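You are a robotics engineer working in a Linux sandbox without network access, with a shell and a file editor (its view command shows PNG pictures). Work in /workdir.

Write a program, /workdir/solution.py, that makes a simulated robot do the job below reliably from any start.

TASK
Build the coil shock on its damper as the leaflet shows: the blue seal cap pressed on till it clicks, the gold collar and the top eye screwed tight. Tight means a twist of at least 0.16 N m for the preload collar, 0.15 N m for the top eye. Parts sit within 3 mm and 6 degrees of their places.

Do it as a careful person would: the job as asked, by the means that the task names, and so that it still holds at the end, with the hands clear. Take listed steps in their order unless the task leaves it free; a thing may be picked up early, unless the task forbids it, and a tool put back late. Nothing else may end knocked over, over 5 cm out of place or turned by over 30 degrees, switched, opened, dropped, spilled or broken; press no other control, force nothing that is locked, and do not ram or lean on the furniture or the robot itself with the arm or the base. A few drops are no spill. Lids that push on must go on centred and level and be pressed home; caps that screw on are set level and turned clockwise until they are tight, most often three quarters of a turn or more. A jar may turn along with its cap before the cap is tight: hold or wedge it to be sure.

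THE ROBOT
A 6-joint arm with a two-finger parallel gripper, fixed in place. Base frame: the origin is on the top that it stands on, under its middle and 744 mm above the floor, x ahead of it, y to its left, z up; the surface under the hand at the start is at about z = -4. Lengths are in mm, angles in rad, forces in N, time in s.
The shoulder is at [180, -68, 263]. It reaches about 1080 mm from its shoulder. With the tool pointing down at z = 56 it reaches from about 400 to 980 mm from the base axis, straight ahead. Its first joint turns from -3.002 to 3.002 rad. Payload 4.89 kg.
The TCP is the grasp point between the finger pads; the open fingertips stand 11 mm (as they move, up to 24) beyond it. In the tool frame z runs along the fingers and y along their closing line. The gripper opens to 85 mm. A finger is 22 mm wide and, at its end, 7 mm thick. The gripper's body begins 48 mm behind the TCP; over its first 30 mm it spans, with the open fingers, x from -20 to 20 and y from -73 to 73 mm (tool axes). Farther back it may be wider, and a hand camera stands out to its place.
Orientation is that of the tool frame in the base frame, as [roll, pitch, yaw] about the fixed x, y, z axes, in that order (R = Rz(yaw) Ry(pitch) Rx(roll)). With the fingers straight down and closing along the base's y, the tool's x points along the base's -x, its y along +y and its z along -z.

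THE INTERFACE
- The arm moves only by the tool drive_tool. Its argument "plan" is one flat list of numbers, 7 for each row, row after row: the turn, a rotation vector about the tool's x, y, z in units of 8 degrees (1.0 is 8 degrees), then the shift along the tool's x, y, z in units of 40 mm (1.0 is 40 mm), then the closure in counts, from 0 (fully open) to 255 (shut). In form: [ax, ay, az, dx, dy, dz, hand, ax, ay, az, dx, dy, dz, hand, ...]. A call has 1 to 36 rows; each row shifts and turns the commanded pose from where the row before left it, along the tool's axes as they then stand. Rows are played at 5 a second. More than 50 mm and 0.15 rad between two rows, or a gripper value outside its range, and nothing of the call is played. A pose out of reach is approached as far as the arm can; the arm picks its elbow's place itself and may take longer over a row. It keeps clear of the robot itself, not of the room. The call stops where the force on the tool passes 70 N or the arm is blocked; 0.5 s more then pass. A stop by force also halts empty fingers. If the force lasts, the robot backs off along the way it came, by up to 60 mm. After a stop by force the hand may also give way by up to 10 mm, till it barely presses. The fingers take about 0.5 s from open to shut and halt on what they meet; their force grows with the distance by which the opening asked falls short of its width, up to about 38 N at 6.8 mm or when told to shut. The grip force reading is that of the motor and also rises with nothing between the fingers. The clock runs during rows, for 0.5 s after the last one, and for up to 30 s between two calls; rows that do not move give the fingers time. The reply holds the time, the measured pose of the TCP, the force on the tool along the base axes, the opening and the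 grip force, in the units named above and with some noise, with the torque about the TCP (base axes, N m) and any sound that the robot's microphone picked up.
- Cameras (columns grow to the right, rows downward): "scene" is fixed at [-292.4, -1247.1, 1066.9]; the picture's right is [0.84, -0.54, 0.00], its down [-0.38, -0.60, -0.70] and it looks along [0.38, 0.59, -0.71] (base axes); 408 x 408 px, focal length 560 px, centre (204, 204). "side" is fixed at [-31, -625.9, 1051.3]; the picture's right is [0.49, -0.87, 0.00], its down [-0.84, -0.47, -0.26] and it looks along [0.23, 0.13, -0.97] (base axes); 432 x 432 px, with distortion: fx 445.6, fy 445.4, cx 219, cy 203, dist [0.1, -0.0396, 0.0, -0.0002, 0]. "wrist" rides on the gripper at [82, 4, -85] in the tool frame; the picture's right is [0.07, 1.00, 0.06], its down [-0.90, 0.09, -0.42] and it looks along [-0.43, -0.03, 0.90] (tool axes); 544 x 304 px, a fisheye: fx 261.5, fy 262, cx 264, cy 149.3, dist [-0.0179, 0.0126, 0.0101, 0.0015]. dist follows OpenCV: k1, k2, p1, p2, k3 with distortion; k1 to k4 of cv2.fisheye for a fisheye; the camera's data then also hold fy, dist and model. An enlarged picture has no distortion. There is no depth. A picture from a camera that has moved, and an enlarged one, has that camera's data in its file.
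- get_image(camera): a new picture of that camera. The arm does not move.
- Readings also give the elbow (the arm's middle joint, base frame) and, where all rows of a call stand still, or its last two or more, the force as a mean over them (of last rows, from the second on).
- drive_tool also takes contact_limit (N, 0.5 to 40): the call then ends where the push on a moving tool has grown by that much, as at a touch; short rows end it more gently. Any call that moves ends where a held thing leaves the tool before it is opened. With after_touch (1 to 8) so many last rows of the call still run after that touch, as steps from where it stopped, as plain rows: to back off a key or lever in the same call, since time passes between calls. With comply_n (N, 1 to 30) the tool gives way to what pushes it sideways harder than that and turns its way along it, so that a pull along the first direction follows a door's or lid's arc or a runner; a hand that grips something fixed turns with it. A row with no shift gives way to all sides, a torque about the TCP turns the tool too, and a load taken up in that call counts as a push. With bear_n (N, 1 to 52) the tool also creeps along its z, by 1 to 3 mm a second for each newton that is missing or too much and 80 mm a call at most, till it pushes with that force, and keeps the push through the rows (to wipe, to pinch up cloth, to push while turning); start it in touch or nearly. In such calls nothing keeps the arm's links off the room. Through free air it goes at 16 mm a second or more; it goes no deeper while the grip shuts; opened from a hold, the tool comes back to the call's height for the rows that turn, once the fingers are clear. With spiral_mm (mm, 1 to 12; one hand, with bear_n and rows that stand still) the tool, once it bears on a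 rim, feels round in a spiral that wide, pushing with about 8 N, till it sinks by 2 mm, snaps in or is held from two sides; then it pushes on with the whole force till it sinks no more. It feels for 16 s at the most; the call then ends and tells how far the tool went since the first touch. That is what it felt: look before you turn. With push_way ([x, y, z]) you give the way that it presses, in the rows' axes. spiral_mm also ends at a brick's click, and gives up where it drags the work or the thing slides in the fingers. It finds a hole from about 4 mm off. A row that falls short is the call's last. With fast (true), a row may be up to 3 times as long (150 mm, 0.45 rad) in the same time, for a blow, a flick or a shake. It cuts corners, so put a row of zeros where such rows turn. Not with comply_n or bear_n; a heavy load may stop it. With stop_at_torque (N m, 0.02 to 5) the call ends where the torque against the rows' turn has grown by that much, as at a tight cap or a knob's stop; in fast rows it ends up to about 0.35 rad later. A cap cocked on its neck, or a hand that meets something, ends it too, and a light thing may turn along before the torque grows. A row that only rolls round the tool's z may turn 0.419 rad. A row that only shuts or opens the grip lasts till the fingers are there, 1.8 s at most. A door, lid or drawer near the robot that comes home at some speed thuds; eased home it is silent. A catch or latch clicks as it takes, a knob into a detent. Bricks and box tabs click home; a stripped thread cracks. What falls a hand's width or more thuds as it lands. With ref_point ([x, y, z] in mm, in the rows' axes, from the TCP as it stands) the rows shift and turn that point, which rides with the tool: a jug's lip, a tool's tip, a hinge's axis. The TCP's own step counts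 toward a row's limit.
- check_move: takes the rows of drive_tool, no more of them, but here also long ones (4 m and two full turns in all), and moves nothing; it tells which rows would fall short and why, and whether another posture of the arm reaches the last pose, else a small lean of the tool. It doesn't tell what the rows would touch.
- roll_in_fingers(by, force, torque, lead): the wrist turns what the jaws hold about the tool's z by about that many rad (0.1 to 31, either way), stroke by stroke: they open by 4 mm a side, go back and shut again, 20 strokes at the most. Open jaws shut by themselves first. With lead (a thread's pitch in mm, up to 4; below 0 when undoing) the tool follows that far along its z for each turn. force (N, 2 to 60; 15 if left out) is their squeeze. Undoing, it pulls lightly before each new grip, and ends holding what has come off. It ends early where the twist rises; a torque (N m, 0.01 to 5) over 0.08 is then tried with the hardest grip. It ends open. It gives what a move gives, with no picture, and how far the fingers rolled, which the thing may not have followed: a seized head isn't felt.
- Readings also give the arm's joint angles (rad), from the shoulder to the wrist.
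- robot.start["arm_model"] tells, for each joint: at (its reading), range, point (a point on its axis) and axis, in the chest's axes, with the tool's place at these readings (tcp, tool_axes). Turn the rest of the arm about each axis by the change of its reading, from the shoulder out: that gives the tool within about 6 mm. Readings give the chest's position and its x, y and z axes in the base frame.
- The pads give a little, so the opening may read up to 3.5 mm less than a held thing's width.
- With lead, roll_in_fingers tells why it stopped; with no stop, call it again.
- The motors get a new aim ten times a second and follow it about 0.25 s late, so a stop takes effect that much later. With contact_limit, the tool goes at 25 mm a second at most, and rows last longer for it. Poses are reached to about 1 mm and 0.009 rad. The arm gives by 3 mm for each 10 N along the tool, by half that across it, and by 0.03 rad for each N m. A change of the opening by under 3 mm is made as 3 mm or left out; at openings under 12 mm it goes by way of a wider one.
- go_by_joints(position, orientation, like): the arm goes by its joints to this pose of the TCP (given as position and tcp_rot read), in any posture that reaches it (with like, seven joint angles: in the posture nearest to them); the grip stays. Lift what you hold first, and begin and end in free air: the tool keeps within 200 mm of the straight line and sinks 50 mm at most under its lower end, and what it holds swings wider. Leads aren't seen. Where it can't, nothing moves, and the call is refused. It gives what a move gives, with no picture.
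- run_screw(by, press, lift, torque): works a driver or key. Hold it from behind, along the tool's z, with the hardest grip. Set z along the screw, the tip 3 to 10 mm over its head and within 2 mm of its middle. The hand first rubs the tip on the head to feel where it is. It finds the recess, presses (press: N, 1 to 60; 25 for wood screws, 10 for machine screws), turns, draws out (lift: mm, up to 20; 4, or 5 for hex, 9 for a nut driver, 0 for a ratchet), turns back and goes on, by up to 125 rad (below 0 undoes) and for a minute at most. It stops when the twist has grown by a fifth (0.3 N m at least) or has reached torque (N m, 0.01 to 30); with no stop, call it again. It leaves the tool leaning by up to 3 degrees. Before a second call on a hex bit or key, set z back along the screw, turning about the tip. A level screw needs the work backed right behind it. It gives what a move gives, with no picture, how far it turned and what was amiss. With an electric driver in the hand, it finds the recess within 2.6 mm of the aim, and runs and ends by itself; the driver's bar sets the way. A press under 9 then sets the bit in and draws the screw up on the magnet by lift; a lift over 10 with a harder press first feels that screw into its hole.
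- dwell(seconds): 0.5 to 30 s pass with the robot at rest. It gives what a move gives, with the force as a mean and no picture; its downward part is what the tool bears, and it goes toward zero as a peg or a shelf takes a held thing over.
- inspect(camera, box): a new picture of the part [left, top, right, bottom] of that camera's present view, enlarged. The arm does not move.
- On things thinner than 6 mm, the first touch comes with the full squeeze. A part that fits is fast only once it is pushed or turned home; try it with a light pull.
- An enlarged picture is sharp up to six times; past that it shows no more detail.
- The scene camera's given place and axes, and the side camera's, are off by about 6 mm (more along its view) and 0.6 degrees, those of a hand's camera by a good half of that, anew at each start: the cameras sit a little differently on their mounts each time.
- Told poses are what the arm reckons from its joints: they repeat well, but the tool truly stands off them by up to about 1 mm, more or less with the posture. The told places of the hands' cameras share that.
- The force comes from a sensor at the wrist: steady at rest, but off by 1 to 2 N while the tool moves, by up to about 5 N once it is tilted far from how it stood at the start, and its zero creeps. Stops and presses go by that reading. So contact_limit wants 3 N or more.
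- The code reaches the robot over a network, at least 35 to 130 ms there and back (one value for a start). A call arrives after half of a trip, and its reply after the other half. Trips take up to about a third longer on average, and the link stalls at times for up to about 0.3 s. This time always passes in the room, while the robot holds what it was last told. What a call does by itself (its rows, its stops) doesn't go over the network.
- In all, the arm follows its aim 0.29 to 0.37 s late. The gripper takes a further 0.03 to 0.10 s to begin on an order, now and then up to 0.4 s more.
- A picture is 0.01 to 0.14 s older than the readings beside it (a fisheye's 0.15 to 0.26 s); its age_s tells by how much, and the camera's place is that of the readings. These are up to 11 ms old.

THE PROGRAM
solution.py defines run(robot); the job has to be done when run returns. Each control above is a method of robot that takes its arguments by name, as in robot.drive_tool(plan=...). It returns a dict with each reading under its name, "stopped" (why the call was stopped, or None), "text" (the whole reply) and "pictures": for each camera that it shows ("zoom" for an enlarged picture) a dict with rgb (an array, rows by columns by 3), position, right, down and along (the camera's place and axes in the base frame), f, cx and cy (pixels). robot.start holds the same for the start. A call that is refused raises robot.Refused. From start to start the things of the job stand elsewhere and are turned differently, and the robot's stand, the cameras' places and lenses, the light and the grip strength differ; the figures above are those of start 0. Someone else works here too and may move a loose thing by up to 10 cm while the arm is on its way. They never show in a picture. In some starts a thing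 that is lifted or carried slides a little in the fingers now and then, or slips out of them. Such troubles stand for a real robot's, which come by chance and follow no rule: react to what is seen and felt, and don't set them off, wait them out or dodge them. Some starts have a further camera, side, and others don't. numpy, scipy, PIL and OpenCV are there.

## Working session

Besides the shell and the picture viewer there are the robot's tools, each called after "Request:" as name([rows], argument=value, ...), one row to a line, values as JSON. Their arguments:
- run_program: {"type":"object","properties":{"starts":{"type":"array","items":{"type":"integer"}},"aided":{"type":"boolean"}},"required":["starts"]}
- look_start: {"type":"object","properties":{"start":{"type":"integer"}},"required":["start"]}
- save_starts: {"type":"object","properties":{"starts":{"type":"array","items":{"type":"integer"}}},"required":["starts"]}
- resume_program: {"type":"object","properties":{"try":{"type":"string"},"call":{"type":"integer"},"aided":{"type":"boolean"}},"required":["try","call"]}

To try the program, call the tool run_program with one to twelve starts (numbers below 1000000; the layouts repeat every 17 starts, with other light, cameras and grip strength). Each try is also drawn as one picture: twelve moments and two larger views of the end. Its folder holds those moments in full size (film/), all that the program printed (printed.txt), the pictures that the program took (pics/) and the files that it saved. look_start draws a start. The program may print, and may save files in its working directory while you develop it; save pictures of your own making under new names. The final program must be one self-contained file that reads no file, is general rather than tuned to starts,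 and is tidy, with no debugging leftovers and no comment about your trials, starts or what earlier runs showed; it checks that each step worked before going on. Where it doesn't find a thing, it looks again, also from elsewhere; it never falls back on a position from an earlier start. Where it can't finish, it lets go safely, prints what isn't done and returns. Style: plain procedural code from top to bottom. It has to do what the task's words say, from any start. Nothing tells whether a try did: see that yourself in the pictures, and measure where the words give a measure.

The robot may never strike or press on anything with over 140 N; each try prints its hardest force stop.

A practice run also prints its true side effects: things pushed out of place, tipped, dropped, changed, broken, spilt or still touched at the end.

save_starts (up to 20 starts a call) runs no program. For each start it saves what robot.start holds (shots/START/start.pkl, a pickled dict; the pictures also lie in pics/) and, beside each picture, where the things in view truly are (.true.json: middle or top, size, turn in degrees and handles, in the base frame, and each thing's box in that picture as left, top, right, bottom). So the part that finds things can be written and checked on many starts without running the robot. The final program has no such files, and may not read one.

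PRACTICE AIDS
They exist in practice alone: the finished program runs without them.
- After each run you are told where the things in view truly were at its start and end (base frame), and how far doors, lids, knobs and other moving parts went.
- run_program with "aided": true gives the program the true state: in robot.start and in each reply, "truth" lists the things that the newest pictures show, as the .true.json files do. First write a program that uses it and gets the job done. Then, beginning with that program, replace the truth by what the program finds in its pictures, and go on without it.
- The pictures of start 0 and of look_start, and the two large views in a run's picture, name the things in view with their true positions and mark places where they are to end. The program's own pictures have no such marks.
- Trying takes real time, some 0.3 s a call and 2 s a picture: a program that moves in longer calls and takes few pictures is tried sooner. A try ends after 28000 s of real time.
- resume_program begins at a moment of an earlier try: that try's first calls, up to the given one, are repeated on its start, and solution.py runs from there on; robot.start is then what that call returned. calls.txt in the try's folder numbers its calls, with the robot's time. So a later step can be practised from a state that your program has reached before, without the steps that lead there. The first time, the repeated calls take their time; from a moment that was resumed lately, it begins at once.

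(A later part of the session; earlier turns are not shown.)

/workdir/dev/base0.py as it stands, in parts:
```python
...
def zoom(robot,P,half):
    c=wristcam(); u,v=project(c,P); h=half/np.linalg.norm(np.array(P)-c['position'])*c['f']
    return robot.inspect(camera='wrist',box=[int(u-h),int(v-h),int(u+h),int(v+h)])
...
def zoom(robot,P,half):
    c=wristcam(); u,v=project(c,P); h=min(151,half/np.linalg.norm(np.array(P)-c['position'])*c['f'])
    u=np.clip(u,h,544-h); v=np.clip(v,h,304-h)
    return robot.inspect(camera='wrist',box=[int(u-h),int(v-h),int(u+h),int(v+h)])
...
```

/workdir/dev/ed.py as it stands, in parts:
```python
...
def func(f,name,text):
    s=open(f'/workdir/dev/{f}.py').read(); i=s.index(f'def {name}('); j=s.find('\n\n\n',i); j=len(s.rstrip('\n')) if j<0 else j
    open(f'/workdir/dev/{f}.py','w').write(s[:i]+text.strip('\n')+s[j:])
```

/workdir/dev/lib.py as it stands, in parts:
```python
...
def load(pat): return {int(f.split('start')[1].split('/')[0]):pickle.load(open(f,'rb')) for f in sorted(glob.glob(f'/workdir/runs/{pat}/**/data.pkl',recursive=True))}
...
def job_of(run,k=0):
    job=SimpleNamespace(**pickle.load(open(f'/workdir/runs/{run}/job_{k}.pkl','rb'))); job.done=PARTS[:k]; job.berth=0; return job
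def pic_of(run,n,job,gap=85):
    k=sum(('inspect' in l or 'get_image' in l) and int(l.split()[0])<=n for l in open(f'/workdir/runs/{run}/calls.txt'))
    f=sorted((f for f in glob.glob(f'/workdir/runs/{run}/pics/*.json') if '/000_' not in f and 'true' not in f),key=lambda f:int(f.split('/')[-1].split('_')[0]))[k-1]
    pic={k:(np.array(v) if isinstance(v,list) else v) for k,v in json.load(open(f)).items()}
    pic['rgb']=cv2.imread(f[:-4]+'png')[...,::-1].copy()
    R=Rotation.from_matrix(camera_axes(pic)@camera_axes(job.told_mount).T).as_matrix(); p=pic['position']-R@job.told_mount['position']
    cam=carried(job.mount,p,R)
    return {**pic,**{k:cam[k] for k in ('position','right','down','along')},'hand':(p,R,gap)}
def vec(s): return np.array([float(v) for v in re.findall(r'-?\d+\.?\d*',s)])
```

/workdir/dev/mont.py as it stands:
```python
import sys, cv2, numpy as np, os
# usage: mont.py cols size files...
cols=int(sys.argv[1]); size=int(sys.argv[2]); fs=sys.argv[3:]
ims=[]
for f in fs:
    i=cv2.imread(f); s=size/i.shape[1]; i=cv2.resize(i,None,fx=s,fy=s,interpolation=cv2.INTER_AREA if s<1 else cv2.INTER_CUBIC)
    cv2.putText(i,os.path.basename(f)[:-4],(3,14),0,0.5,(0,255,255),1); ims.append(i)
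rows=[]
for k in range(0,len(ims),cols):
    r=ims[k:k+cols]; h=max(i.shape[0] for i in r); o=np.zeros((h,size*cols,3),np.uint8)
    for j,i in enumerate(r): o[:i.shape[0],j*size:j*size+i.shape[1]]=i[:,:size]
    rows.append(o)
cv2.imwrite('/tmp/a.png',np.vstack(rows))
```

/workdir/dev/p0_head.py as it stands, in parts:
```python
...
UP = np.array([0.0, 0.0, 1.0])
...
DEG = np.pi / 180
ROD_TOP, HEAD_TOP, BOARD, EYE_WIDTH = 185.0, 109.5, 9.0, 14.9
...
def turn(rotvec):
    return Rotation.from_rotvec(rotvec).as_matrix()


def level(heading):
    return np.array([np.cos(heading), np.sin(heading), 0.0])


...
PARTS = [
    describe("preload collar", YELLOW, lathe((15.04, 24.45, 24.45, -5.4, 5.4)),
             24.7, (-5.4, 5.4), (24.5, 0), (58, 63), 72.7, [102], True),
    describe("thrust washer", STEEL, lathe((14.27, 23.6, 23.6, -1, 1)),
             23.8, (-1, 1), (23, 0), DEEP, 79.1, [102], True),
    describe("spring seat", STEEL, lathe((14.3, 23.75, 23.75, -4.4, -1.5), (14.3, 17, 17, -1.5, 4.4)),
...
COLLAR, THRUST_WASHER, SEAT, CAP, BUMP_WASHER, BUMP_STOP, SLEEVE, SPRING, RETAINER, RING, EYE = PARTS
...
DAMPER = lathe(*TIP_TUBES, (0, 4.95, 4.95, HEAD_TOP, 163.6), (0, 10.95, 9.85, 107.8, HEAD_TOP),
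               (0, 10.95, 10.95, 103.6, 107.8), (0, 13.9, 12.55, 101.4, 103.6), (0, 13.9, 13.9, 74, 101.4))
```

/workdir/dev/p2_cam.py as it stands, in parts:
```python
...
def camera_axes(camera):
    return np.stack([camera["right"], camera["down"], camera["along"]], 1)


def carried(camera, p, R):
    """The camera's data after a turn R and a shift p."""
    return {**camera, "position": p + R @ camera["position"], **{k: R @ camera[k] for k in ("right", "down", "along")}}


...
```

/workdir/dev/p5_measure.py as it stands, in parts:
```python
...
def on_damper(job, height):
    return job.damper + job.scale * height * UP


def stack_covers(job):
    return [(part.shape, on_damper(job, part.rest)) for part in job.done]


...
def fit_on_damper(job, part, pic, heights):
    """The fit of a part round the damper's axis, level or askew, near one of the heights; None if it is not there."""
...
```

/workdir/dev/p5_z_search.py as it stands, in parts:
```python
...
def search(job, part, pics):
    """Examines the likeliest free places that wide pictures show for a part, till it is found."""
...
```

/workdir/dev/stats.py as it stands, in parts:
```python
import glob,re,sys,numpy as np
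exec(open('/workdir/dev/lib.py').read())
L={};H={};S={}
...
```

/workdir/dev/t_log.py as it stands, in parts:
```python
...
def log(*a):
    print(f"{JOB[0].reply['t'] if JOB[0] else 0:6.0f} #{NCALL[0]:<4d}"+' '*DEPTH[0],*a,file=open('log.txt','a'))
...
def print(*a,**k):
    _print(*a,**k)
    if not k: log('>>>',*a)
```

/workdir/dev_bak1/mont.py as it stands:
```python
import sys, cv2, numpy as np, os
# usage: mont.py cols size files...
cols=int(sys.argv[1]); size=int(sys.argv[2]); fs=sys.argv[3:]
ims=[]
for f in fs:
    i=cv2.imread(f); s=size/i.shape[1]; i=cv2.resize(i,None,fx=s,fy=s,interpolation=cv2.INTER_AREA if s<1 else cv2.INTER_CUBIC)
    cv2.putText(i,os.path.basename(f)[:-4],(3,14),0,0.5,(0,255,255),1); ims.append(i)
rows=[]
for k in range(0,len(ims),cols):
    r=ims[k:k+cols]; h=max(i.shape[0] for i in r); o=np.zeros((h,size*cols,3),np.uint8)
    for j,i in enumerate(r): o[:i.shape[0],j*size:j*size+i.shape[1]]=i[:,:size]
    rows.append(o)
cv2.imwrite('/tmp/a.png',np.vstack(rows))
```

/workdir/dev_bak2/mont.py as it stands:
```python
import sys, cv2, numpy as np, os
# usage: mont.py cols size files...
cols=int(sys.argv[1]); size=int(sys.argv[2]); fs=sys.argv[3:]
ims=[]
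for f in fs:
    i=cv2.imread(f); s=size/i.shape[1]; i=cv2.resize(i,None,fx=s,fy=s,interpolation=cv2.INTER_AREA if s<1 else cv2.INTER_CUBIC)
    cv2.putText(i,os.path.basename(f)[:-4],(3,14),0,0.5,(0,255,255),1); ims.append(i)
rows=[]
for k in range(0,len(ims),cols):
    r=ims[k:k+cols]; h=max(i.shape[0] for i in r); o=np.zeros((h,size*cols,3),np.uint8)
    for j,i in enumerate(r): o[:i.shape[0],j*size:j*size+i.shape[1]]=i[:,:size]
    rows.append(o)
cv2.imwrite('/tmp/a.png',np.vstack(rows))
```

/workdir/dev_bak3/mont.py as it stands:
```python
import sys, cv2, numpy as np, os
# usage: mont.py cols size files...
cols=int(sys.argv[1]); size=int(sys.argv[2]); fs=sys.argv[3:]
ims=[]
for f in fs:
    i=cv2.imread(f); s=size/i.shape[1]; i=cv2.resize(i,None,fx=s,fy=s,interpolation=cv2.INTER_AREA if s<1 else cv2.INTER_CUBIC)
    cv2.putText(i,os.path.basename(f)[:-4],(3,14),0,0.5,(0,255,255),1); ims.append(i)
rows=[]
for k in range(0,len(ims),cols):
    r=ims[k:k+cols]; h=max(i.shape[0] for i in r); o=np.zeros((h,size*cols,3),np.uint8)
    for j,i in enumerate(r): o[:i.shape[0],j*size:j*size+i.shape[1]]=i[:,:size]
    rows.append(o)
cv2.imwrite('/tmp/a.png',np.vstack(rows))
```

```bash
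cd /workdir; cat dev/p2_cam.py dev/p3_fit.py dev/p5_z_search.py; cat dev/lib.py
```

```text
# ---------------------------------------------------------------- cameras

def project(pic, points):
    """Pixel places of points."""
    v = points - pic["position"]
    x, y, z = v @ pic["right"], v @ pic["down"], v @ pic["along"]
    if pic.get("model") == "fisheye":
        r = np.hypot(x, y) + 1e-9
        t = np.arctan2(r, z)
        gain = t * np.polyval([*pic["dist"][::-1], 1], t * t) / r
    else:
        z = np.maximum(z, 1e-3)
        k1, k2 = pic.get("dist", [0, 0])[:2]
        gain = np.polyval([k2, k1, 1], np.minimum((x * x + y * y) / z ** 2, 1.2)) / z
    return np.stack([pic["cx"] + pic["f"] * x * gain, pic["cy"] + pic.get("fy", pic["f"]) * y * gain], -1)


def camera_axes(camera):
    return np.stack([camera["right"], camera["down"], camera["along"]], 1)


def carried(camera, p, R):
    """The camera's data after a turn R and a shift p."""
    return {**camera, "position": p + R @ camera["position"], **{k: R @ camera[k] for k in ("right", "down", "along")}}


def picture(job, point=None, half=None):
    """A picture from the hand's camera, enlarged to `half` mm round the point if that is given."""
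    camera = carried(job.mount, job.p, job.R)
    if point is None:
        pic = job.robot.get_image(camera="wrist")["pictures"]["wrist"]
    else:
        size = np.array(camera["rgb"].shape[1::-1])
        reach = camera["f"] * np.arctan(half / np.linalg.norm(point - camera["position"]))
        reach = int(np.clip(reach, size[0] / 12, size[1] / 2))
        u, v = np.clip(project(camera, point), reach, size - reach).astype(int).tolist()
        pic = job.robot.inspect(camera="wrist", box=[u - reach, v - reach, u + reach, v + reach])["pictures"]["zoom"]
    job.R = camera_axes(pic) @ camera_axes(job.told_mount).T
    job.R = Rotation.from_matrix(job.R).as_matrix()
    job.p = pic["position"] - job.R @ job.told_mount["position"]
    camera = carried(job.mount, job.p, job.R)
    return {**pic, **{k: camera[k] for k in ("position", "right", "down", "along")}, "hand": (job.p, job.R, job.gap)}


def look(job, point, half, distance, slant, avoid=(), skip=()):
    """Goes where the camera sees a point at a slant from above, from a side not in `avoid`, and takes a picture."""
    now = to_polar(job, job.p, job.R)[3]
    choices = []
    for farther, flatter, heading, sign in product((0, 60, 140), (0, 0.25, 0.5), np.arange(-150, 151, 30) * DEG, (-1, 1)):
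        angle = sign * (slant + flatter)
        R = hand_axes(inward(job, point) + heading, max(angle + 14 * DEG, 0))
        ray = np.sin(angle) * level(inward(job, point) + heading) - np.cos(angle) * UP
        same = sum(max(0, unit(ray[:2]) @ unit(point[:2] - pic["position"][:2])) for pic in avoid)
        sight = np.linspace([*(point - 25 * ray), 20], [*(point - distance * ray), 5], 12)
        blocked = half < 100 and clearance(job, sight, [*skip, "unseen"]) < 0
        cost = abs(heading - now) + 0.5 * abs(heading) + farther / 30 + 10 * flatter + 6 * same + 10 * blocked - sign
        if angle > -35 * DEG:
            choices.append((cost, point - (distance + farther) * ray - R @ job.mount["position"], R))
    for _, p, R in sorted(choices, key=lambda choice: choice[0]):
        if room(job, p, R, job.gap) > 25 and go_to(job, p, R):
            return picture(job, point, half)
    return None


def grid(centre, half, step):
    """Places on a level square round a centre."""
    ticks = np.arange(-half, half, step)
    return centre + np.stack([*np.meshgrid(ticks, ticks), np.zeros((len(ticks),) * 2)], -1)


def sample(pic, image, places):
    """The values that an image, laid out like the picture, has at places; zero outside it."""
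    pixels = np.float32(project(pic, places)).reshape(-1, places.shape[-2], 2)
    return cv2.remap(image, pixels, None, cv2.INTER_LINEAR).reshape(places.shape[:-1] + image.shape[2:])


def coloured(rgb, colour):
    """Which pixels have a colour."""
    hsv = cv2.cvtColor(cv2.GaussianBlur(np.float32(rgb) / 256, None, 0.8), cv2.COLOR_RGB2HSV)
    hsv[..., 0] = (hsv[..., 0] + 60) % 360 - 60
    low, high = np.transpose(colour)
    return ((hsv >= low) & (hsv <= high)).all(2)


def standing_out(job, pic):
    """Which pixels of an enlarged picture are unlike nearly all those on a circle of 55 mm round them."""
    if "odd" not in pic:
        red, green, blue = cv2.split(np.log(cv2.GaussianBlur(np.float32(pic["rgb"]), None, 0.8) + 12))
        tone = np.dstack([red - green, blue - green, 0.35 * green])
        radius = 55 * pic["f"] * pic["along"][2] / (job.table - pic["position"][2])
        around = [cv2.warpAffine(tone, np.c_[np.eye(2), radius * level(k * np.pi / 8)[:2]], tone.shape[1::-1],
                                 borderMode=cv2.BORDER_REPLICATE) for k in range(16)]
        pic["odd"] = sum(np.linalg.norm(tone - other, axis=2) < 0.15 for other in around) < 3
    return pic["odd"]

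# ---------------------------------------------------------------- fitting shapes to edges

def nearest_edges(pic):
    """For each of eight directions and each pixel, the nearest edge pixel that faces that way."""
    if "edges" not in pic:
        image = cv2.GaussianBlur((pic["rgb"].astype(np.float32) / 255 + 0.03) ** 0.6, None, 1.4)
        dx, dy = (cv2.Sobel(image, cv2.CV_32F, *order) * 4000 for order in ((1, 0), (0, 1)))
        strongest = np.hypot(dx, dy).argmax(2)[..., None]
        dx, dy = (np.take_along_axis(d, strongest, 2)[..., 0] for d in (dx, dy))
        grain = max(np.percentile(np.hypot(dx, dy), 40), 40)
        edges = cv2.Canny(dx.astype(np.int16), dy.astype(np.int16), 2.4 * grain, 4 * grain, L2gradient=True) > 0
        facing = np.arctan2(dy, dx)
        maps = []
        for k in range(8):
            mask = edges & (np.abs(np.cos(facing - k * np.pi / 8)) > np.cos(24 * DEG))
            mask[0, 0] = True
            labels = cv2.distanceTransformWithLabels(np.uint8(~mask), cv2.DIST_L2, 5, labelType=cv2.DIST_LABEL_PIXEL)[1]
            maps.append(np.argwhere(mask).astype(np.int16)[:, ::-1][labels - 1])
        pic["edges"] = np.array(maps)
    return pic["edges"]


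def edge_offsets(pic, pixels, normals):
    """Steps from pixels to the nearest edges that face along their normals."""
    maps = nearest_edges(pic)
    k = np.round(np.arctan2(normals[:, 1], normals[:, 0]) * 8 / np.pi).astype(int) % 8
    at = np.clip(np.round(pixels), 0, np.array(maps.shape[2:0:-1]) - 1).astype(int)
    return maps[k, at[..., 1], at[..., 0]] - pixels


def trace(pic, points, tangents):
    """Pixels of points on an outline, its normals there, and which of them lie in the picture."""
    pixels = project(pic, points)
    ahead = project(pic, points + 0.1 * tangents) - pixels + 1e-9
    shown = ((pixels > 2) & (pixels < np.array(pic["rgb"].shape[1::-1]) - 3)).all(1)
    return pixels, unit(ahead[:, ::-1] * [1, -1]), shown


def inside(shape, points):
    """Which points lie in the material of a shape."""
    hit = np.zeros(points.shape[:-1], bool)
    for tubes, origin, axes in shape.pieces:
        x, y, z = np.moveaxis((points - origin) @ axes, -1, 0)
        r = np.hypot(x, y)
        for bore, low, high, z0, z1 in tubes:
            hit |= (r > bore + 0.05) & (r < low + (high - low) * (z - z0) / (z1 - z0) - 0.05) & (z > z0) & (z < z1)
    if shape.coil:
        radius, wire, turns, heights = shape.coil
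        x, y, z = np.moveaxis(points, -1, 0)
        phase = np.arctan2(y, x) / (2 * np.pi)
        nearest = phase + np.round(np.interp(z, heights, turns) - phase)
        off = z - np.interp(nearest, turns, heights, np.inf, np.inf)
        hit |= np.hypot(np.hypot(x, y) - radius, off) < wire - 0.2
    return hit


def hidden(shape, points, eye):
    """Which points a shape hides from a place, all in the shape's frame."""
    rays = points[:, None] + unit(eye - points)[:, None] * np.r_[0.3, 0.8, 1.5:24:1, 25:90:2][:, None]
    return inside(shape, rays).any(1)


def outline(shape, eye):
    """Points and tangents on the edges of a shape that can be seen from a place, all in the shape's frame."""
    curves = [np.linspace([*a, *unit(b - a)], [*b, *unit(b - a)], 20) for a, b in np.array(shape.lines)]
    for tubes, origin, axes in shape.pieces:
        x, y, _ = (eye - origin) @ axes
        bores = [(tube[0], z) for tube in tubes for z in tube[3:] if tube[0] > 0]
        rims = {rim for _, low, high, z0, z1 in tubes for rim in ((low, z0), (high, z1))}
        own = []
        for radius, z in sorted(rims | {rim for rim in bores if bores.count(rim) == 1}):
            a = np.linspace(0, 2 * np.pi, int(24 + 2 * radius), endpoint=False)
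            own.append(np.stack([radius * np.cos(a), radius * np.sin(a), z + 0 * a, -np.sin(a), np.cos(a), 0 * a], 1))
        for _, low, high, z0, z1 in tubes:
            for side in (-1, 1) if np.hypot(x, y) > 1.5 * low else ():
                out = level(np.arctan2(y, x) + side * np.arccos(low / np.hypot(x, y)))
                a, b = low * out + z0 * UP, high * out + z1 * UP
                count = int((z1 - z0) / 2 * np.hypot(x, y) / np.linalg.norm(eye - origin))
                own.append(np.linspace([*a, *unit(b - a)], [*b, *unit(b - a)], count + 2)[1:-1])
        own = np.vstack(own)
        curves.append(np.hstack([origin + own[:, :3] @ axes.T, own[:, 3:] @ axes.T]))
    if shape.coil:
        radius, wire, turns, heights = shape.coil
        a = 2 * np.pi * np.linspace(turns[0], turns[-1], 240)
        core = np.stack([radius * np.cos(a), radius * np.sin(a), np.interp(a / (2 * np.pi), turns, heights)], 1)
        along = unit(np.gradient(core, axis=0))
        curves += [np.hstack([core + side * wire * unit(np.cross(along, eye - core)), along]) for side in (-1, 1)]
    points, tangents = np.hsplit(np.vstack(curves), 2)
    seen = ~hidden(shape, points, eye)
    return points[seen], tangents[seen]


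def behind_fingers(pic, points):
    """Which points the fingers hide in a picture from the hand."""
    if "hand" not in pic:
        return np.zeros(len(points), bool)
    p, R, gap = pic["hand"]
    rays = np.linspace(points, pic["position"], 80)
    x, y, z = np.moveaxis((rays - p) @ R, -1, 0)
    back, out = tip_reach(gap) - z, np.abs(y) - gap / 2
    return ((np.abs(x) < 12) & (back > -1) & (out > -0.7) & (out < 9 + back / 3)).any(0)


def seen_outline(pic, shape, centre, axes, scale):
    """The outline of a placed shape, less what the fingers and the picture's upright `covers` hide."""
    points, tangents = outline(shape, (pic["position"] - centre) @ axes / scale)
    points, tangents = centre + scale * points @ axes.T, tangents @ axes.T
    free = ~behind_fingers(pic, points)
    for cover, origin in pic.get("covers", ()):
        free &= ~hidden(cover, (points - origin) / scale, (pic["position"] - origin) / scale)
    return points[free], tangents[free]


def edge_step(views, pivot, freedom, blur):
    """One least-squares step that moves outlines onto edges about `blur` pixels away at most.

    views holds (picture, points, tangents). freedom is the expected size of the step's shift (3),
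    turn (3) and growth (1) about the pivot. Gives the step and the share of points that have an edge.
    """
    rows, wanted, matches = [np.eye(7)], [np.zeros(7)], [[0.0]]
    for pic, points, tangents in views:
        pixels, normals, shown = trace(pic, points, tangents)
        offsets = edge_offsets(pic, pixels, normals)
        match = np.exp(-(offsets ** 2).sum(1) / (2 * blur ** 2)) * shown
        ways = [*np.eye(3), *(np.cross(axis, points - pivot) for axis in np.eye(3)), points - pivot]
        slopes = np.stack([((project(pic, points + 1e-3 * way) - pixels) * normals).sum(1) for way in ways], 1) * 1e3
        weight = np.sqrt(match) / blur
        rows.append(slopes * freedom * weight[:, None])
        wanted.append((offsets * normals).sum(1) * weight)
        matches.append(match[shown])
    step = np.linalg.lstsq(np.vstack(rows), np.concatenate(wanted), rcond=None)[0] * freedom
    return step, np.concatenate(matches).mean()


def fit(pics, shape, centre, axes, scale, freedom, blur=10):
    """Moves a shape from a first guess till its outline lies on the pictures' edges."""
    for blur in np.r_[np.geomspace(blur, 1.8, 9), 1.8, 1.8]:
        views = [(pic, *seen_outline(pic, shape, centre, axes, scale)) for pic in pics]
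        step, score = edge_step(views, centre, np.array(freedom), blur)
        centre, axes, scale = centre + step[:3], turn(step[3:6]) @ axes, scale * (1 + step[6])
    evidence = (score - 0.4) * sum(len(points) for _, points, _ in views)
    return SimpleNamespace(centre=centre, axes=axes, scale=scale, score=score, evidence=evidence)


def scan(pic, shape, centre, axes, scale, reach, ways):
    """The best of a grid of places up to `reach` mm from a guess along two ways, and its score."""
    points, tangents = seen_outline(pic, shape, centre, axes, scale)
    if len(points) < 10:
        return 0.0, centre
    points, tangents = (v[::len(v) // 90 + 1] for v in (points, tangents))
    normals = trace(pic, points, tangents)[1]
    gain = pic["f"] / np.median((points - pic["position"]) @ pic["along"])
    ticks = np.linspace(-reach, reach, 25 if reach > 1 else 1 if reach == 0 else 5)
    shifts = np.stack(np.meshgrid(ticks, ticks), -1).reshape(-1, 2) @ ways
    offsets = edge_offsets(pic, project(pic, points + shifts[:, None]), normals)
    scores = np.exp(-(offsets ** 2).sum(2) / (2 * max(gain * reach / 14, 2.5) ** 2)).mean(1)
    return scores.max(), centre + shifts[scores.argmax()]


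def locate(pics, shape, guesses, scale, reach, freedom, keep=4):
    """The best fit from the most promising of several guesses (centre, axes), searched in the first picture."""
    ways = camera_axes(pics[0]).T[:2] if freedom[2] else np.eye(3)[:2]
    starts = sorted(((*scan(pics[0], shape, centre, axes, scale, reach, ways), axes) for centre, axes in guesses),
                    key=lambda start: -start[0])
    return max((fit(pics, shape, centre, axes, scale, freedom) for _, centre, axes in starts[:keep]),
               key=lambda found: found.score)


# ---------------------------------------------------------------- finding the loose parts

def share_map(pics, masks, places):
    """For each place, the share of the pictures that show it in which it falls on the mask."""
    total = np.zeros(places.shape[:2] + (2,))
    for pic, mask in zip(pics, masks):
        p, R, gap = pic["hand"]
        tips = project(pic, p + np.array([[13, y, tip_reach(gap) + 3] for y in (-50, 50)]) @ R.T)
        layers = np.float32(np.dstack([mask, np.ones_like(mask)]))
        layers[max(int(tips[:, 1].min()), 0):] = 0
        rays = pic["position"] - places
        seen = from_plate(places + rays * (PLATE_HIGH[2] - places[..., 2:]) / rays[..., 2:]) > 15
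        total += sample(pic, layers, places) * seen[..., None]
    return total[..., 0] / np.maximum(total[..., 1], 1)


def not_bare(job, pic):
    """Which pixels show something other than the table or a board."""
    return standing_out(job, pic) | coloured(pic["rgb"], GREEN) | coloured(pic["rgb"], BLACK)


def likely_places(job, part, pics):
    """Places where wide pictures show something of a part's colour and size, the likeliest first."""
    places = grid(on_damper(job, max(part.ends[1], 16)), 620, 3)
    own = share_map(pics, [coloured(pic["rgb"], part.colour) & standing_out(job, pic) for pic in pics], places)
    taken = share_map(pics, [not_bare(job, pic) for pic in pics], places)
    r = np.linalg.norm(grid(np.zeros(3), 60, 3)[1:, 1:], axis=2) / job.scale
    outer, bore = (16 if part is EYE else part.radius), (14 if part in (COLLAR, THRUST_WASHER, SEAT) else 0)
    body = (r >= bore) & (r < outer)
    margin = (r < bore - 3) | (r > part.size + 3) & (r < part.size + 10)
    score = cv2.filter2D(own, -1, body / body.sum()) - cv2.filter2D(own + taken, -1, margin / margin.sum()) / 2
    peaks = (score == cv2.dilate(score, np.ones((13, 13)))) & (score > 0.05)
    return places[peaks][np.argsort(-score[peaks])]


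def mark_clutter(job, pics):
    """Notes what else lies on the table, so that the hand keeps above it."""
    places = grid(on_damper(job, 30), 720, 6)
    taken = cv2.blur(share_map(pics, [not_bare(job, pic) for pic in pics], places), (7, 7))[::5, ::5] > 0.35
    job.posts["clutter"] = [[x, y, 25, job.table + 70] for x, y, _ in places[::5, ::5][taken]
                            if clearance(job, np.array([[x, y, job.table, 0]]), ["unseen"]) > 50]


def examine(job, part, near):
    """Looks closely at a place, from more sides while in doubt, and notes which loose part lies there.

    Gives the fit, with its picture, if that is the part wanted.
    """
    loose, pics = PARTS[len(job.done):], []
    merits = np.zeros(len(loose))
    known = job.places.get(part.name)
    for view in (1, 2, 3):
        pic = look(job, near, job.scale * part.size + 22, 190 + part.ends[1], 28 * DEG, pics, [part.name])
        if pic is None:
            return None
        pics.append(pic)
        winner, found = part, recognise(job, part, pic, near)
        if not (found.merit > 0.68 and known is not None and np.linalg.norm(found.centre - known) < 8):
            fits = [found if other is part else recognise(job, other, pic, near) for other in loose]
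            merits += [other.merit for other in fits]
            winner, found = loose[merits.argmax()], fits[merits.argmax()]
            if found.merit < 0.55:
                return None
            near = found.centre
            if found.merit < (0.8 if view == 1 else 0.68) or (merits > merits.max() - 0.08).sum() > 1 and view < 3:
                continue
        mark(job, winner, found.centre, found.axes)
        found.picture = pic
        return found if winner is part else None
    return None


def search(job, part, pics):
    """Examines the likeliest free places that wide pictures show for a part, till it is found."""
    free = [place for place in likely_places(job, part, pics)
            if clearance(job, np.array([[*place[:2], job.table, 0]]), SOFT) > 0]
    for place in free[:5]:
        found = examine(job, part, place)
        if found:
            return found
    return None


def wide_pictures(job, centre, alongs, acrosses):
    """Pictures of the table in rows that run along the leaflet's foot."""
    rise(job, 150)
    across = np.r_[job.leaflet[1], 0]
    places = [centre * [1, 1, 0] + (job.table + 15) * UP + a * np.cross(UP, across) + b * across
              for i, a in enumerate(alongs) for b in acrosses[::(-1) ** i]]
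    return [pic for pic in (look(job, place, 175, 400, 12 * DEG) for place in places) if pic]


def survey(job):
    """Finds all parts, the tall ones first, and what else is in the hand's way."""
    pics = []
    for area in AREAS:
        pics += wide_pictures(job, job.damper, *area)
        for part in (SPRING, SLEEVE, CAP, RETAINER, BUMP_WASHER, SEAT, THRUST_WASHER, COLLAR, RING, EYE, BUMP_STOP):
            if SPRING.name in job.places and SLEEVE.name in job.places:
                job.posts["unseen"] = [[0, 0, 2000, job.table + 55]]
            if part.name not in job.places:
                search(job, part, pics)
        if len(job.places) == len(PARTS):
            break
    mark_clutter(job, pics)
    del job.posts["unseen"]


def find_part(job, part):
    """A fresh fit of a part: where it was last, else round there, else anywhere on the table."""
    near = job.places.get(part.name)
    found = near is not None and examine(job, part, near)
    for centre, area in [(near, ((-60, 60), (0,)))] * (near is not None) + [(job.damper, area) for area in AREAS]:
        if not found:
            job.places.pop(part.name, None)
            job.posts.pop(part.name, None)
            found = search(job, part, wide_pictures(job, centre, *area))
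    if not found:
        raise Stuck(f"the {part.name} was not found")
    return found
import glob, pickle
for _f in sorted(glob.glob('/workdir/dev/p[0-9]*_*.py')): exec(compile(open(_f).read(),_f,'exec'))
np.set_printoptions(precision=2,suppress=True,linewidth=170)
def draw(pic,pts,img=None,col=(0,255,0),edges=False):
    img=pic['rgb'][...,::-1].copy() if img is None else img
    if edges:
        m=nearest_edges(pic).reshape(-1,2); img[m[:,1],m[:,0]]=(255,0,255)
    for u,v in project(pic,pts): cv2.circle(img,(int(round(u*16)),int(round(v*16))),22,col,-1,cv2.LINE_AA,4)
    return img
def sheet(ims,cols,size,labels=None,path='/tmp/a.png'):
    ims=[cv2.resize(i,(size,int(size*i.shape[0]/i.shape[1])),interpolation=cv2.INTER_AREA) for i in ims]
    for i,l in zip(ims,labels or []):
        cv2.putText(i,l,(3,14),0,0.45,(0,0,0),3); cv2.putText(i,l,(3,14),0,0.45,(0,255,255),1)
    while len(ims)%cols: ims.append(np.zeros_like(ims[0]))
    cv2.imwrite(path,np.vstack([np.hstack(ims[k:k+cols]) for k in range(0,len(ims),cols)]))
def lathe(*tubes): return SimpleNamespace(pieces=[(tubes,np.zeros(3),np.eye(3))],coil=None,lines=[])

def load(pat): return {int(f.split('start')[1].split('/')[0]):pickle.load(open(f,'rb')) for f in sorted(glob.glob(f'/workdir/runs/{pat}/**/data.pkl',recursive=True))}
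def icp(fn,x,sig,blurs):
    """fn(x, frozen) -> list of (pic, points, tangents)"""
    x=np.array(x,float); x0=x.copy(); sig=np.array(sig,float)
    for blur in blurs:
        V=fn(x); dV=[fn(x+1e-3*sig*e) for e in np.eye(len(x))]
        A=[np.eye(len(x))]; b=[(x0-x)/sig]; M=[]
        for i,(pic,P,Tn) in enumerate(V):
            px,n,sh=trace(pic,P,Tn); o=edge_offsets(pic,px,n); m=np.exp(-(o**2).sum(1)/2/blur**2)*sh; w=np.sqrt(m)/blur
            J=np.stack([((project(pic,d[i][1])-px)*n).sum(1)*1e3 for d in dV],1)
            A.append(J*w[:,None]); b.append((o*n).sum(1)*w); M.append(m[sh])
        x+=sig*np.linalg.lstsq(np.vstack(A),np.concatenate(b),rcond=None)[0]
    return x,np.concatenate(M).mean()

import json, re, os
def job_of(run,k=0):
    job=SimpleNamespace(**pickle.load(open(f'/workdir/runs/{run}/job_{k}.pkl','rb'))); job.done=PARTS[:k]; job.berth=0; return job
def pic_of(run,n,job,gap=85):
    k=sum(('inspect' in l or 'get_image' in l) and int(l.split()[0])<=n for l in open(f'/workdir/runs/{run}/calls.txt'))
    f=sorted((f for f in glob.glob(f'/workdir/runs/{run}/pics/*.json') if '/000_' not in f and 'true' not in f),key=lambda f:int(f.split('/')[-1].split('_')[0]))[k-1]
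    pic={k:(np.array(v) if isinstance(v,list) else v) for k,v in json.load(open(f)).items()}
    pic['rgb']=cv2.imread(f[:-4]+'png')[...,::-1].copy()
    R=Rotation.from_matrix(camera_axes(pic)@camera_axes(job.told_mount).T).as_matrix(); p=pic['position']-R@job.told_mount['position']
    cam=carried(job.mount,p,R)
    return {**pic,**{k:cam[k] for k in ('position','right','down','along')},'hand':(p,R,gap)}
def vec(s): return np.array([float(v) for v in re.findall(r'-?\d+\.?\d*',s)])
```

```bash
cd /workdir; python3 dev/mont.py 3 420 runs/037_start80/f00[1-6].jpg; sed -n 478,505p runs/037_start80/calls.txt | cut -c1-120; ls runs/037_start80/pics | head -20; grep -n "again 2\|INSTALL 2" runs/036_start80/log.txt | head
```

```text
478 735.0 s drive_tool
479 736.1 s drive_tool
480 737.6 s drive_tool
481 739.0 s drive_tool
482 740.0 s dwell
483 741.6 s drive_tool
484 741.7 s check_move
485 743.9 s drive_tool
486 744.0 s inspect
487 745.6 s check_move
488 745.7 s check_move
489 748.6 s drive_tool
490 748.7 s inspect
491 750.2 s check_move
492 750.4 s check_move
493 750.5 s check_move
494 750.6 s check_move
495 750.8 s check_move
496 750.9 s check_move
497 758.8 s drive_tool
498 762.5 s drive_tool
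499 762.6 s inspect
500 764.5 s check_move
501 764.6 s check_move
502 765.7 s drive_tool
503 765.8 s inspect
504 765.9 s inspect
505 766.1 s check_move
1002_zoom.json
1002_zoom.png
1006_zoom.json
1006_zoom.png
1009_zoom.json
1009_zoom.png
1012_zoom.json
1012_zoom.png
1015_zoom.json
1015_zoom.png
1018_zoom.json
1018_zoom.png
1021_zoom.json
1021_zoom.png
1024_zoom.json
1024_zoom.png
1027_zoom.json
1027_zoom.png
1030_zoom.json
1030_zoom.png
282:   699 #450  === INSTALL 2 spring seat real 849 cpu 81
303:   739 #481  == again 2 spring seat real 878 cpu 82
331:   836 #544  == again 2 spring seat real 943 cpu 91
376:   986 #636  == again 2 spring seat real 1055 cpu 103
404:  1079 #699  == again 2 spring seat real 1117 cpu 109
432:  1172 #761  == again 2 spring seat real 1174 cpu 115
460:  1264 #822  == again 2 spring seat real 1231 cpu 120
488:  1353 #881  == again 2 spring seat real 1286 cpu 126
516:  1438 #936  == again 2 spring seat real 1339 cpu 133
544:  1526 #994  == again 2 spring seat real 1395 cpu 138
```

View /tmp/a.png

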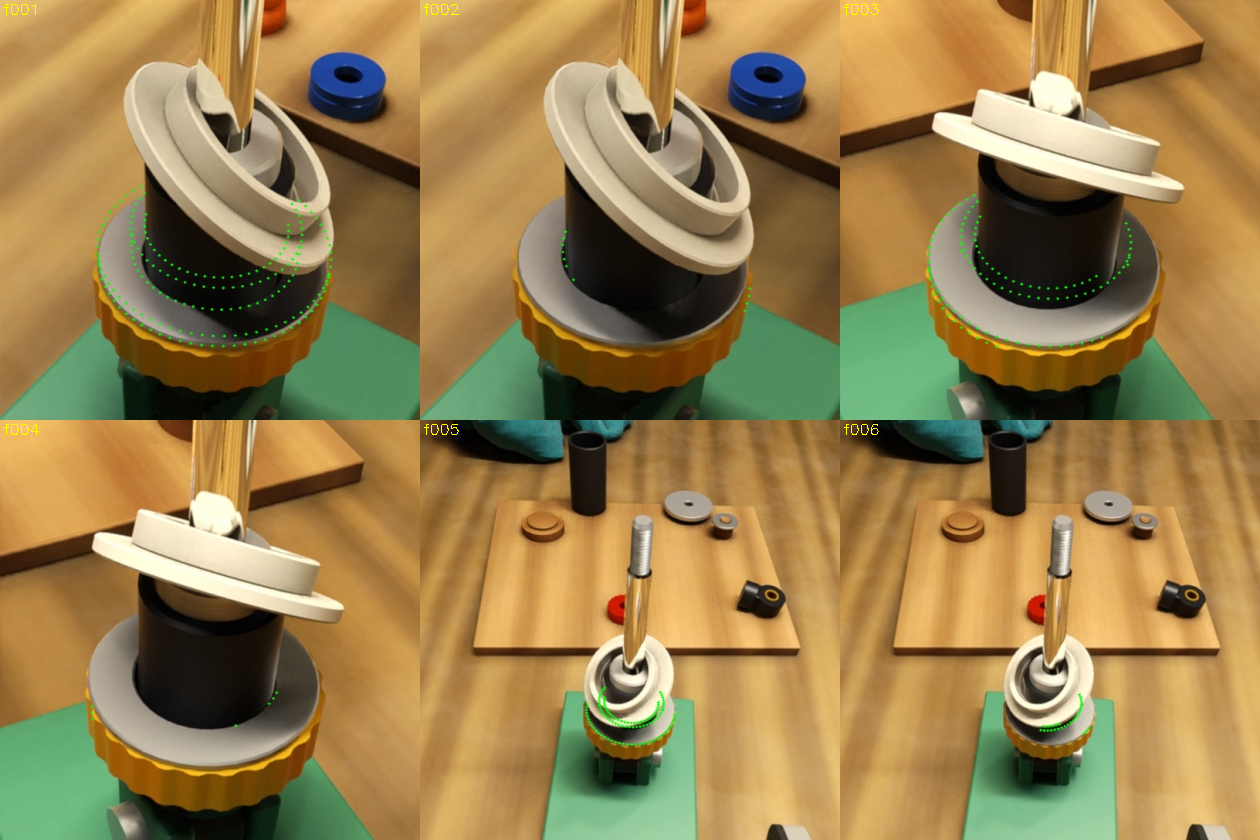

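```bash
cd /workdir; cat > /tmp/e.py <<'EOF'
exec(open('/workdir/dev/ed.py').read())
func('p5_measure.py','fit_on_damper','''def fit_on_damper(job, part, pic, heights):
    """The fit of a part round the damper's axis, level or askew, near one of the heights; None if it is not there."""
    def best_of(heights, postures, reach, freedom):
        guesses = [(on_damper(job, height), axes) for height in heights for axes in postures]
        found = locate([pic], part.shape, guesses, job.scale, reach, freedom, keep=4 + len(guesses) // 40)
        found.height = (found.centre - job.damper)[2] / job.scale
        found.score *= found.height > part.rest - 3
        return found

    pic["covers"] = [(DAMPER, job.damper)] + stack_covers(job)
    spins = np.arange(12 if part in (SPRING, EYE) else 1) * np.pi / (12 if part is EYE else 6)
    found = square = best_of(heights, [turn(spin * UP) for spin in spins], 0, [0.1, 0.1, 2, 0.002, 0.002, 0.1, 0])
    doubt = found.score < 0.5 or found.height > part.rest + part.proud + 2
    slants = (3, 9) if part.ends[1] > 10 else (6, 14, 24, 34) if doubt else (6, 14)
    postures = [turn(a * DEG * level(k * np.pi / 4)) @ found.axes for a in slants for k in range(8)]
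    levels = [max(found.height, part.rest + 3 * doubt)] + [ledge - part.ends[0] for ledge in part.ledges] * bool(doubt)
    for height in levels:
        askew = best_of(height + np.array([-4, 0, 4] if doubt else [0]), postures,
                        3 * doubt, [0.2 + doubt, 0.2 + doubt, 2, 0.1, 0.1, 0.1, 0])
        if askew.score > max(square.score + 0.08, 0.55) and askew.evidence > max(found.evidence, 15):
            found = askew
    return found if found.score > 0.45 else None
''')
EOF
cat dev/ed.py; python3 /tmp/e.py; cat > /tmp/t.py <<'EOF'
exec(open('/workdir/dev/lib.py').read())
import time
job=SimpleNamespace(**pickle.load(open('/workdir/runs/036_start80/job_2_481.pkl','rb'))); job.done=PARTS[:2]; job.berth=0
_l=locate
def locate(*a,**k):
    f=_l(*a,**k); print('   ',f.centre,f.axes[:,2],round(f.score,2),round(f.evidence)); return f
for n,above in ((486,12),(490,12),(499,105)):
    pic=pic_of('037_start80',n,job) if 0 else None
    fs=sorted(glob.glob('/workdir/runs/037_start80/pics/*zoom.json'),key=lambda f:int(f.split('/')[-1].split('_')[0]))
    print([f.split('/')[-1] for f in fs[:4]]) if n==486 else 0
    f=fs[[486,490,499].index(n)]
    pic={k:(np.array(v) if isinstance(v,list) else v) for k,v in json.load(open(f)).items()}
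    pic['rgb']=cv2.imread(f[:-4]+'png')[...,::-1].copy()
    R=Rotation.from_matrix(camera_axes(pic)@camera_axes(job.told_mount).T).as_matrix(); p=pic['position']-R@job.told_mount['position']
    cam=carried(job.mount,p,R); pic={**pic,**{k:cam[k] for k in ('position','right','down','along')},'hand':(p,R,85)}
    t=time.time(); r=fit_on_damper(job,SEAT,pic,SEAT.rest+np.arange(-1,above)); print(n,r and (r.centre,r.axes[:,2],r.score,r.height),time.time()-t)
EOF
python3 /tmp/t.py
```

```text
def sub(f,a,b,n=1):
    s=open(f'/workdir/dev/{f}.py').read(); assert s.count(a)>=1,(f,a); assert n==0 or s.count(a)==n,(f,a,s.count(a)); open(f'/workdir/dev/{f}.py','w').write(s.replace(a,b))
def func(f,name,text):
    s=open(f'/workdir/dev/{f}.py').read(); i=s.index(f'def {name}('); j=s.find('\n\n\n',i); j=len(s.rstrip('\n')) if j<0 else j
    open(f'/workdir/dev/{f}.py','w').write(s[:i]+text.strip('\n')+s[j:])
['534_zoom.json', '538_zoom.json', '547_zoom.json', '551_zoom.json']
    [ 305.09 -466.     82.22] [ 0. -0.  1.] 0.3 -19
    [ 305.36 -462.88   73.09] [ 0.12 -0.05  0.99] 0.68 3
486 None 1.1114063262939453
    [ 304.21 -465.61   79.48] [ 0.   -0.01  1.  ] 0.41 1
    [ 304.95 -463.31   70.91] [-0.07  0.13  0.99] 0.73 3
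490 None 1.0812435150146484
    [ 305.19 -465.98   77.6 ] [-0.  0.  1.] 0.48 8
    [ 305.27 -466.13   74.38] [ 0.18 -0.01  0.98] 0.73 13
499 None 1.3929483890533447Traceback (most recent call last):
  File "/tmp/e.py", line 2, in <module>
    func('p5_measure.py','fit_on_damper','''def fit_on_damper(job, part, pic, heights):
    ~~~~^^^^^^^^^^^^^^^^^^^^^^^^^^^^^^^^^^^^^^^^^^^^^^^^^^^^^^^^^^^^^^^^^^^^^^^^^^^^^^^
        """The fit of a part round the damper's axis, level or askew, near one of the heights; None if it is not there."""
        ^^^^^^^^^^^^^^^^^^^^^^^^^^^^^^^^^^^^^^^^^^^^^^^^^^^^^^^^^^^^^^^^^^^^^^^^^^^^^^^^^^^^^^^^^^^^^^^^^^^^^^^^^^^^^^^^^^
    ...<19 lines>...
        return found if found.score > 0.45 else None
        ^^^^^^^^^^^^^^^^^^^^^^^^^^^^^^^^^^^^^^^^^^^^
    ''')
    ^^^^
  File "<string>", line 4, in func
FileNotFoundError: [Errno 2] No such file or directory: '/workdir/dev/p5_measure.py.py'
```

```bash
cd /workdir; sed -i "s/'p5_measure.py'/'p5_measure'/" /tmp/e.py; python3 /tmp/e.py; python3 /tmp/t.py; cat dev/v10.py | head -40; grep -h -A6 "sight_on_damper.*{" runs/036_start72/log.txt | head -30
```

```text
['534_zoom.json', '538_zoom.json', '547_zoom.json', '551_zoom.json']
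    [ 305.09 -466.     82.22] [ 0. -0.  1.] 0.3 -19
    [ 305.03 -466.04   79.8 ] [-0.01  0.04  1.  ] 0.34 -10
    [ 308.86 -463.58  103.77] [0.46 0.36 0.81] 0.78 78
486 (array([ 308.86, -463.58,  103.77]), array([0.46, 0.36, 0.81]), np.float64(0.7769760946723051), np.float64(104.98036712842966)) 1.6924009323120117
    [ 304.21 -465.61   79.48] [ 0.   -0.01  1.  ] 0.41 1
    [ 306.   -461.45   74.07] [-0.01 -0.09  1.  ] 0.5 5
    [ 307.64 -463.79  104.58] [0.44 0.38 0.81] 0.62 46
490 (array([ 307.64, -463.79,  104.58]), array([0.44, 0.38, 0.81]), np.float64(0.6156447601894759), np.float64(105.77180225480306)) 1.6819264888763428
    [ 305.19 -465.98   77.6 ] [-0.  0.  1.] 0.48 8
    [ 305.83 -468.2    94.27] [0.61 0.15 0.78] 0.68 49
    [ 309.36 -461.88  104.68] [0.42 0.36 0.83] 0.78 93
499 (array([ 309.36, -461.88,  104.68]), array([0.42, 0.36, 0.83]), np.float64(0.7834493603429709), np.float64(105.87842396491963)) 2.012448310852051
exec(open('/workdir/dev/lib.py').read())
from scipy.optimize import least_squares
for s,n,pts in ((7,'scene',[(256,257),(208,92)]),(0,'scene',[(276,237),(85,265)]),(4,'scene',[(216,235),(145,132)]),(7,'side',[(72,97),(32,84)]),(9,'scene',[(284,215),(77,283),(90,248)]),(1,'side',[(160,297)])):
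    pic=pickle.load(open(f'/workdir/shots/{s}/start.pkl','rb'))['pictures'][n]
    c=project(pic,np.array([100,-50,50.]))
    print(s,n,pic['position'],[least_squares(lambda q:project(pic,np.r_[q,100])-(c+(np.array(p)-200)*0.55),[0,0]).x.round().tolist() for p in pts])
import json
for s in range(17):
    T={}
    for f in glob.glob(f'shots/{s}/**/*.true.json',recursive=True)+glob.glob(f'shots/{s+17}/**/*.true.json',recursive=True):
        d=json.load(open(f)); d=d if isinstance(d,list) else d.get('things',d)
        for t in d: T[t['name']]=t
    P=[(np.hypot(max(abs(T[p.name]['centre'][0])-140,0),max(abs(T[p.name]['centre'][1])-200,0)).round(),p.name,T[p.name]['centre']) for p in PARTS if p.name in T]
    st=pickle.load(open(f'/workdir/shots/{s}/start.pkl','rb'))
    print(s,T['shock damper']['centre'][:2],min(P),st['position'])
   302 #157  sight_on_damper  preload collar {
   305 #161   fit fit_on_damper <[291.  553.1  75.4] ax[0.0, -0.0, 1.0] score=0.68 f035>
   305 #161   fit fit_on_damper <[291.5 552.3  76.2] ax[0.0, 0.0, 1.0] score=0.73 f036>
   305 #161  } sight_on_damper -> <[291.  553.1  75.4] ax[0.0, -0.0, 1.0] score=0.68 height=77.17 f035> TRUE [291.0, 554.0, 75.0] yaw 0.0 tilt 0
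   305 #161  screw_tight  preload collar <[291.  553.1  75.4] ax[0.0, -0.0, 1.0] score=0.68 height=77.17 f035> {
   322 #168   reach_in  [-7.2  0.  14.4] 77.17 1.01 .. -> None head 74 lean 58 gap 64.5
   324 #171    fit sight_collar <[290.4 553.5  -5.8] ax[0.0, 0.0, 1.0] score=0.65 f037>
--
   539 #327  sight_on_damper  preload collar {
   542 #331   fit fit_on_damper <[292.1 556.2  72.1] ax[-0.0, 0.0, 1.0] score=0.70 f052>
   542 #331   fit fit_on_damper <[292.1 556.2  72. ] ax[-0.01, 0.0, 1.0] score=0.71 f053>
   542 #331  } sight_on_damper -> <[292.1 556.2  72.1] ax[-0.0, 0.0, 1.0] score=0.70 height=74.03 f052> TRUE [290.0, 556.0, 70.0] yaw -14.0 tilt 0
   542 #331  === INSTALL 1 thrust washer real 722 cpu 78
   542 #331  examine  thrust washer [160.9 336.2  14.9] {
   546 #334   is thrust washer <[160.1 336.5  12.4] ax[0.25, -0.35, 0.9] score=0.79 merit=0.93 f054>
--
   603 #373  sight_on_damper  thrust washer {
   607 #377   fit fit_on_damper <[290.5 556.2  77.1] ax[0.01, 0.0, 1.0] score=0.84 f059>
   607 #377   fit fit_on_damper <[290.8 556.2  77.6] ax[0.01, 0.0, 1.0] score=0.84 f060>
   607 #377  } sight_on_damper -> <[290.5 556.2  77.1] ax[0.01, 0.0, 1.0] score=0.84 height=78.84 f059> TRUE [289.0, 556.0, 77.0] yaw 38.0 tilt 0
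   607 #377  === INSTALL 2 spring seat real 791 cpu 79
   607 #377  examine  spring seat [119.5 777.7  15.4] {
   611 #380   is spring seat <[120.4 778.4  15. ] ax[0.0, -0.0, 1.0] score=0.88 merit=1.01 f061>
--
   670 #423  sight_on_damper  spring seat {
   673 #427   fit fit_on_damper <[290.3 556.6  83.2] ax[0.0, 0.0, 1.0] score=0.82 f067>
   673 #427   fit fit_on_damper <[291.1 556.8  83.9] ax[-0.0, 0.0, 1.0] score=0.84 f068>
   673 #427  } sight_on_damper -> <[290.3 556.6  83.2] ax[0.0, 0.0, 1.0] score=0.82 height=84.59 f067> TRUE [289.0, 556.0, 82.0] yaw -24.0 tilt 0
   673 #427  === INSTALL 3 seal cap real 841 cpu 81
   673 #427  examine  seal cap [359.4 370.8   3.2] {
```

```bash
cd /workdir; cat > dev/v11.py <<'EOF'
exec(open('/workdir/dev/lib.py').read())
import sys
for run in sys.argv[1:]:
    run=run.split('/')[-1]; part=None; calls=[]; damper=None; N=0
    for l in open(f'/workdir/runs/{run}/log.txt'):
        m=re.search(r'fit (sight_rod|sight_collar) <(\[.*?\]).*score=([\d.]+)',l)
        if m and float(m[3])>0.45: damper=vec(m[2])
        m=re.search(r' sight_on_damper  ([a-z ]+?) (False )?{',l)
        if m: part=[p for p in PARTS if p.name==m[1]][0]; calls=[]
        m=re.search(r'#(\d+) +fit (fit_on_damper|best_of)',l)
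        if m and part and not any(c[0]==int(m[1]) for c in calls): calls.append((int(m[1]),damper))
        if '} sight_on_damper' in l and part:
            t=re.search(r'TRUE (\[.*?\]).*tilt (\d+)',l); k=PARTS.index(part)
            job=job_of(run,k)
            for i,(n,d) in enumerate(calls):
                if d is not None: job.damper=d
                pic=pic_of(run,n,job); above=12 if i<2 else ROD_TOP-part.ends[0]-part.rest
                r=fit_on_damper(job,part,pic,part.rest+np.arange(-1,above)); T=vec(t[1]); N+=1
                on=np.linalg.norm((T-job.damper)[:2])<10
                tilt=r and np.arccos(r.axes[2,2])/DEG
                bad=(on and (not r or np.linalg.norm(r.centre-T)>(9 if part is EYE else 4.5) or abs(tilt-int(t[2]))>4)) or (not on and r)
                if bad: print(run,n,i,part.name,'on' if on else 'OFF',T,t[2],'->',r and (r.centre.round(1).tolist(),round(tilt),round(float(r.score),2),round(r.evidence)),flush=True)
            part=None
    print(run,N,flush=True)
EOF
(python3 dev/v11.py runs/036_start{59,67,72,73,74,75,79,81,82,83,85} runs/033_start{37,39,40,44,45,46} > /tmp/o1 2>&1 &  python3 dev/v11.py runs/034_start* runs/033_start{47,48,52,53,58,66} > /tmp/o2 2>&1; wait); cat /tmp/o1 /tmp/o2
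```

```text
036_start59 832 0 coil spring on [ 245. -468.  123.] 180 -> ([244.7, -468.4, 124.3], 0, 0.81, 105)
036_start59 14
036_start67 904 0 rebound ring on [ 192. -403.  178.] 178 -> ([191.4, -404.3, 179.5], 0, 0.59, 19)
036_start67 14
036_start72 14
036_start73 14
036_start74 14
036_start75 15
036_start79 14
036_start81 14
036_start82 14
036_start83 14
036_start85 14
033_start37 12
033_start39 14
033_start40 14
033_start44 17
033_start45 12
033_start46 14
034_start37 14
034_start44 14
034_start45 23
034_start48 22
034_start55 667 0 dust sleeve on [290. 559. 120.] 180 -> ([290.2, 558.9, 120.0], 0, 0.89, 79)
034_start55 14
034_start59 1608 0 coil spring on [ 254. -464.  123.] 180 -> ([253.6, -463.7, 124.1], 0, 0.82, 106)
034_start59 14
034_start60 14
034_start67 14
034_start68 17
034_start69 14
034_start70 14
034_start71 14
033_start47 14
033_start48 14
033_start52 14
033_start53 14
033_start58 14
033_start66 14
```

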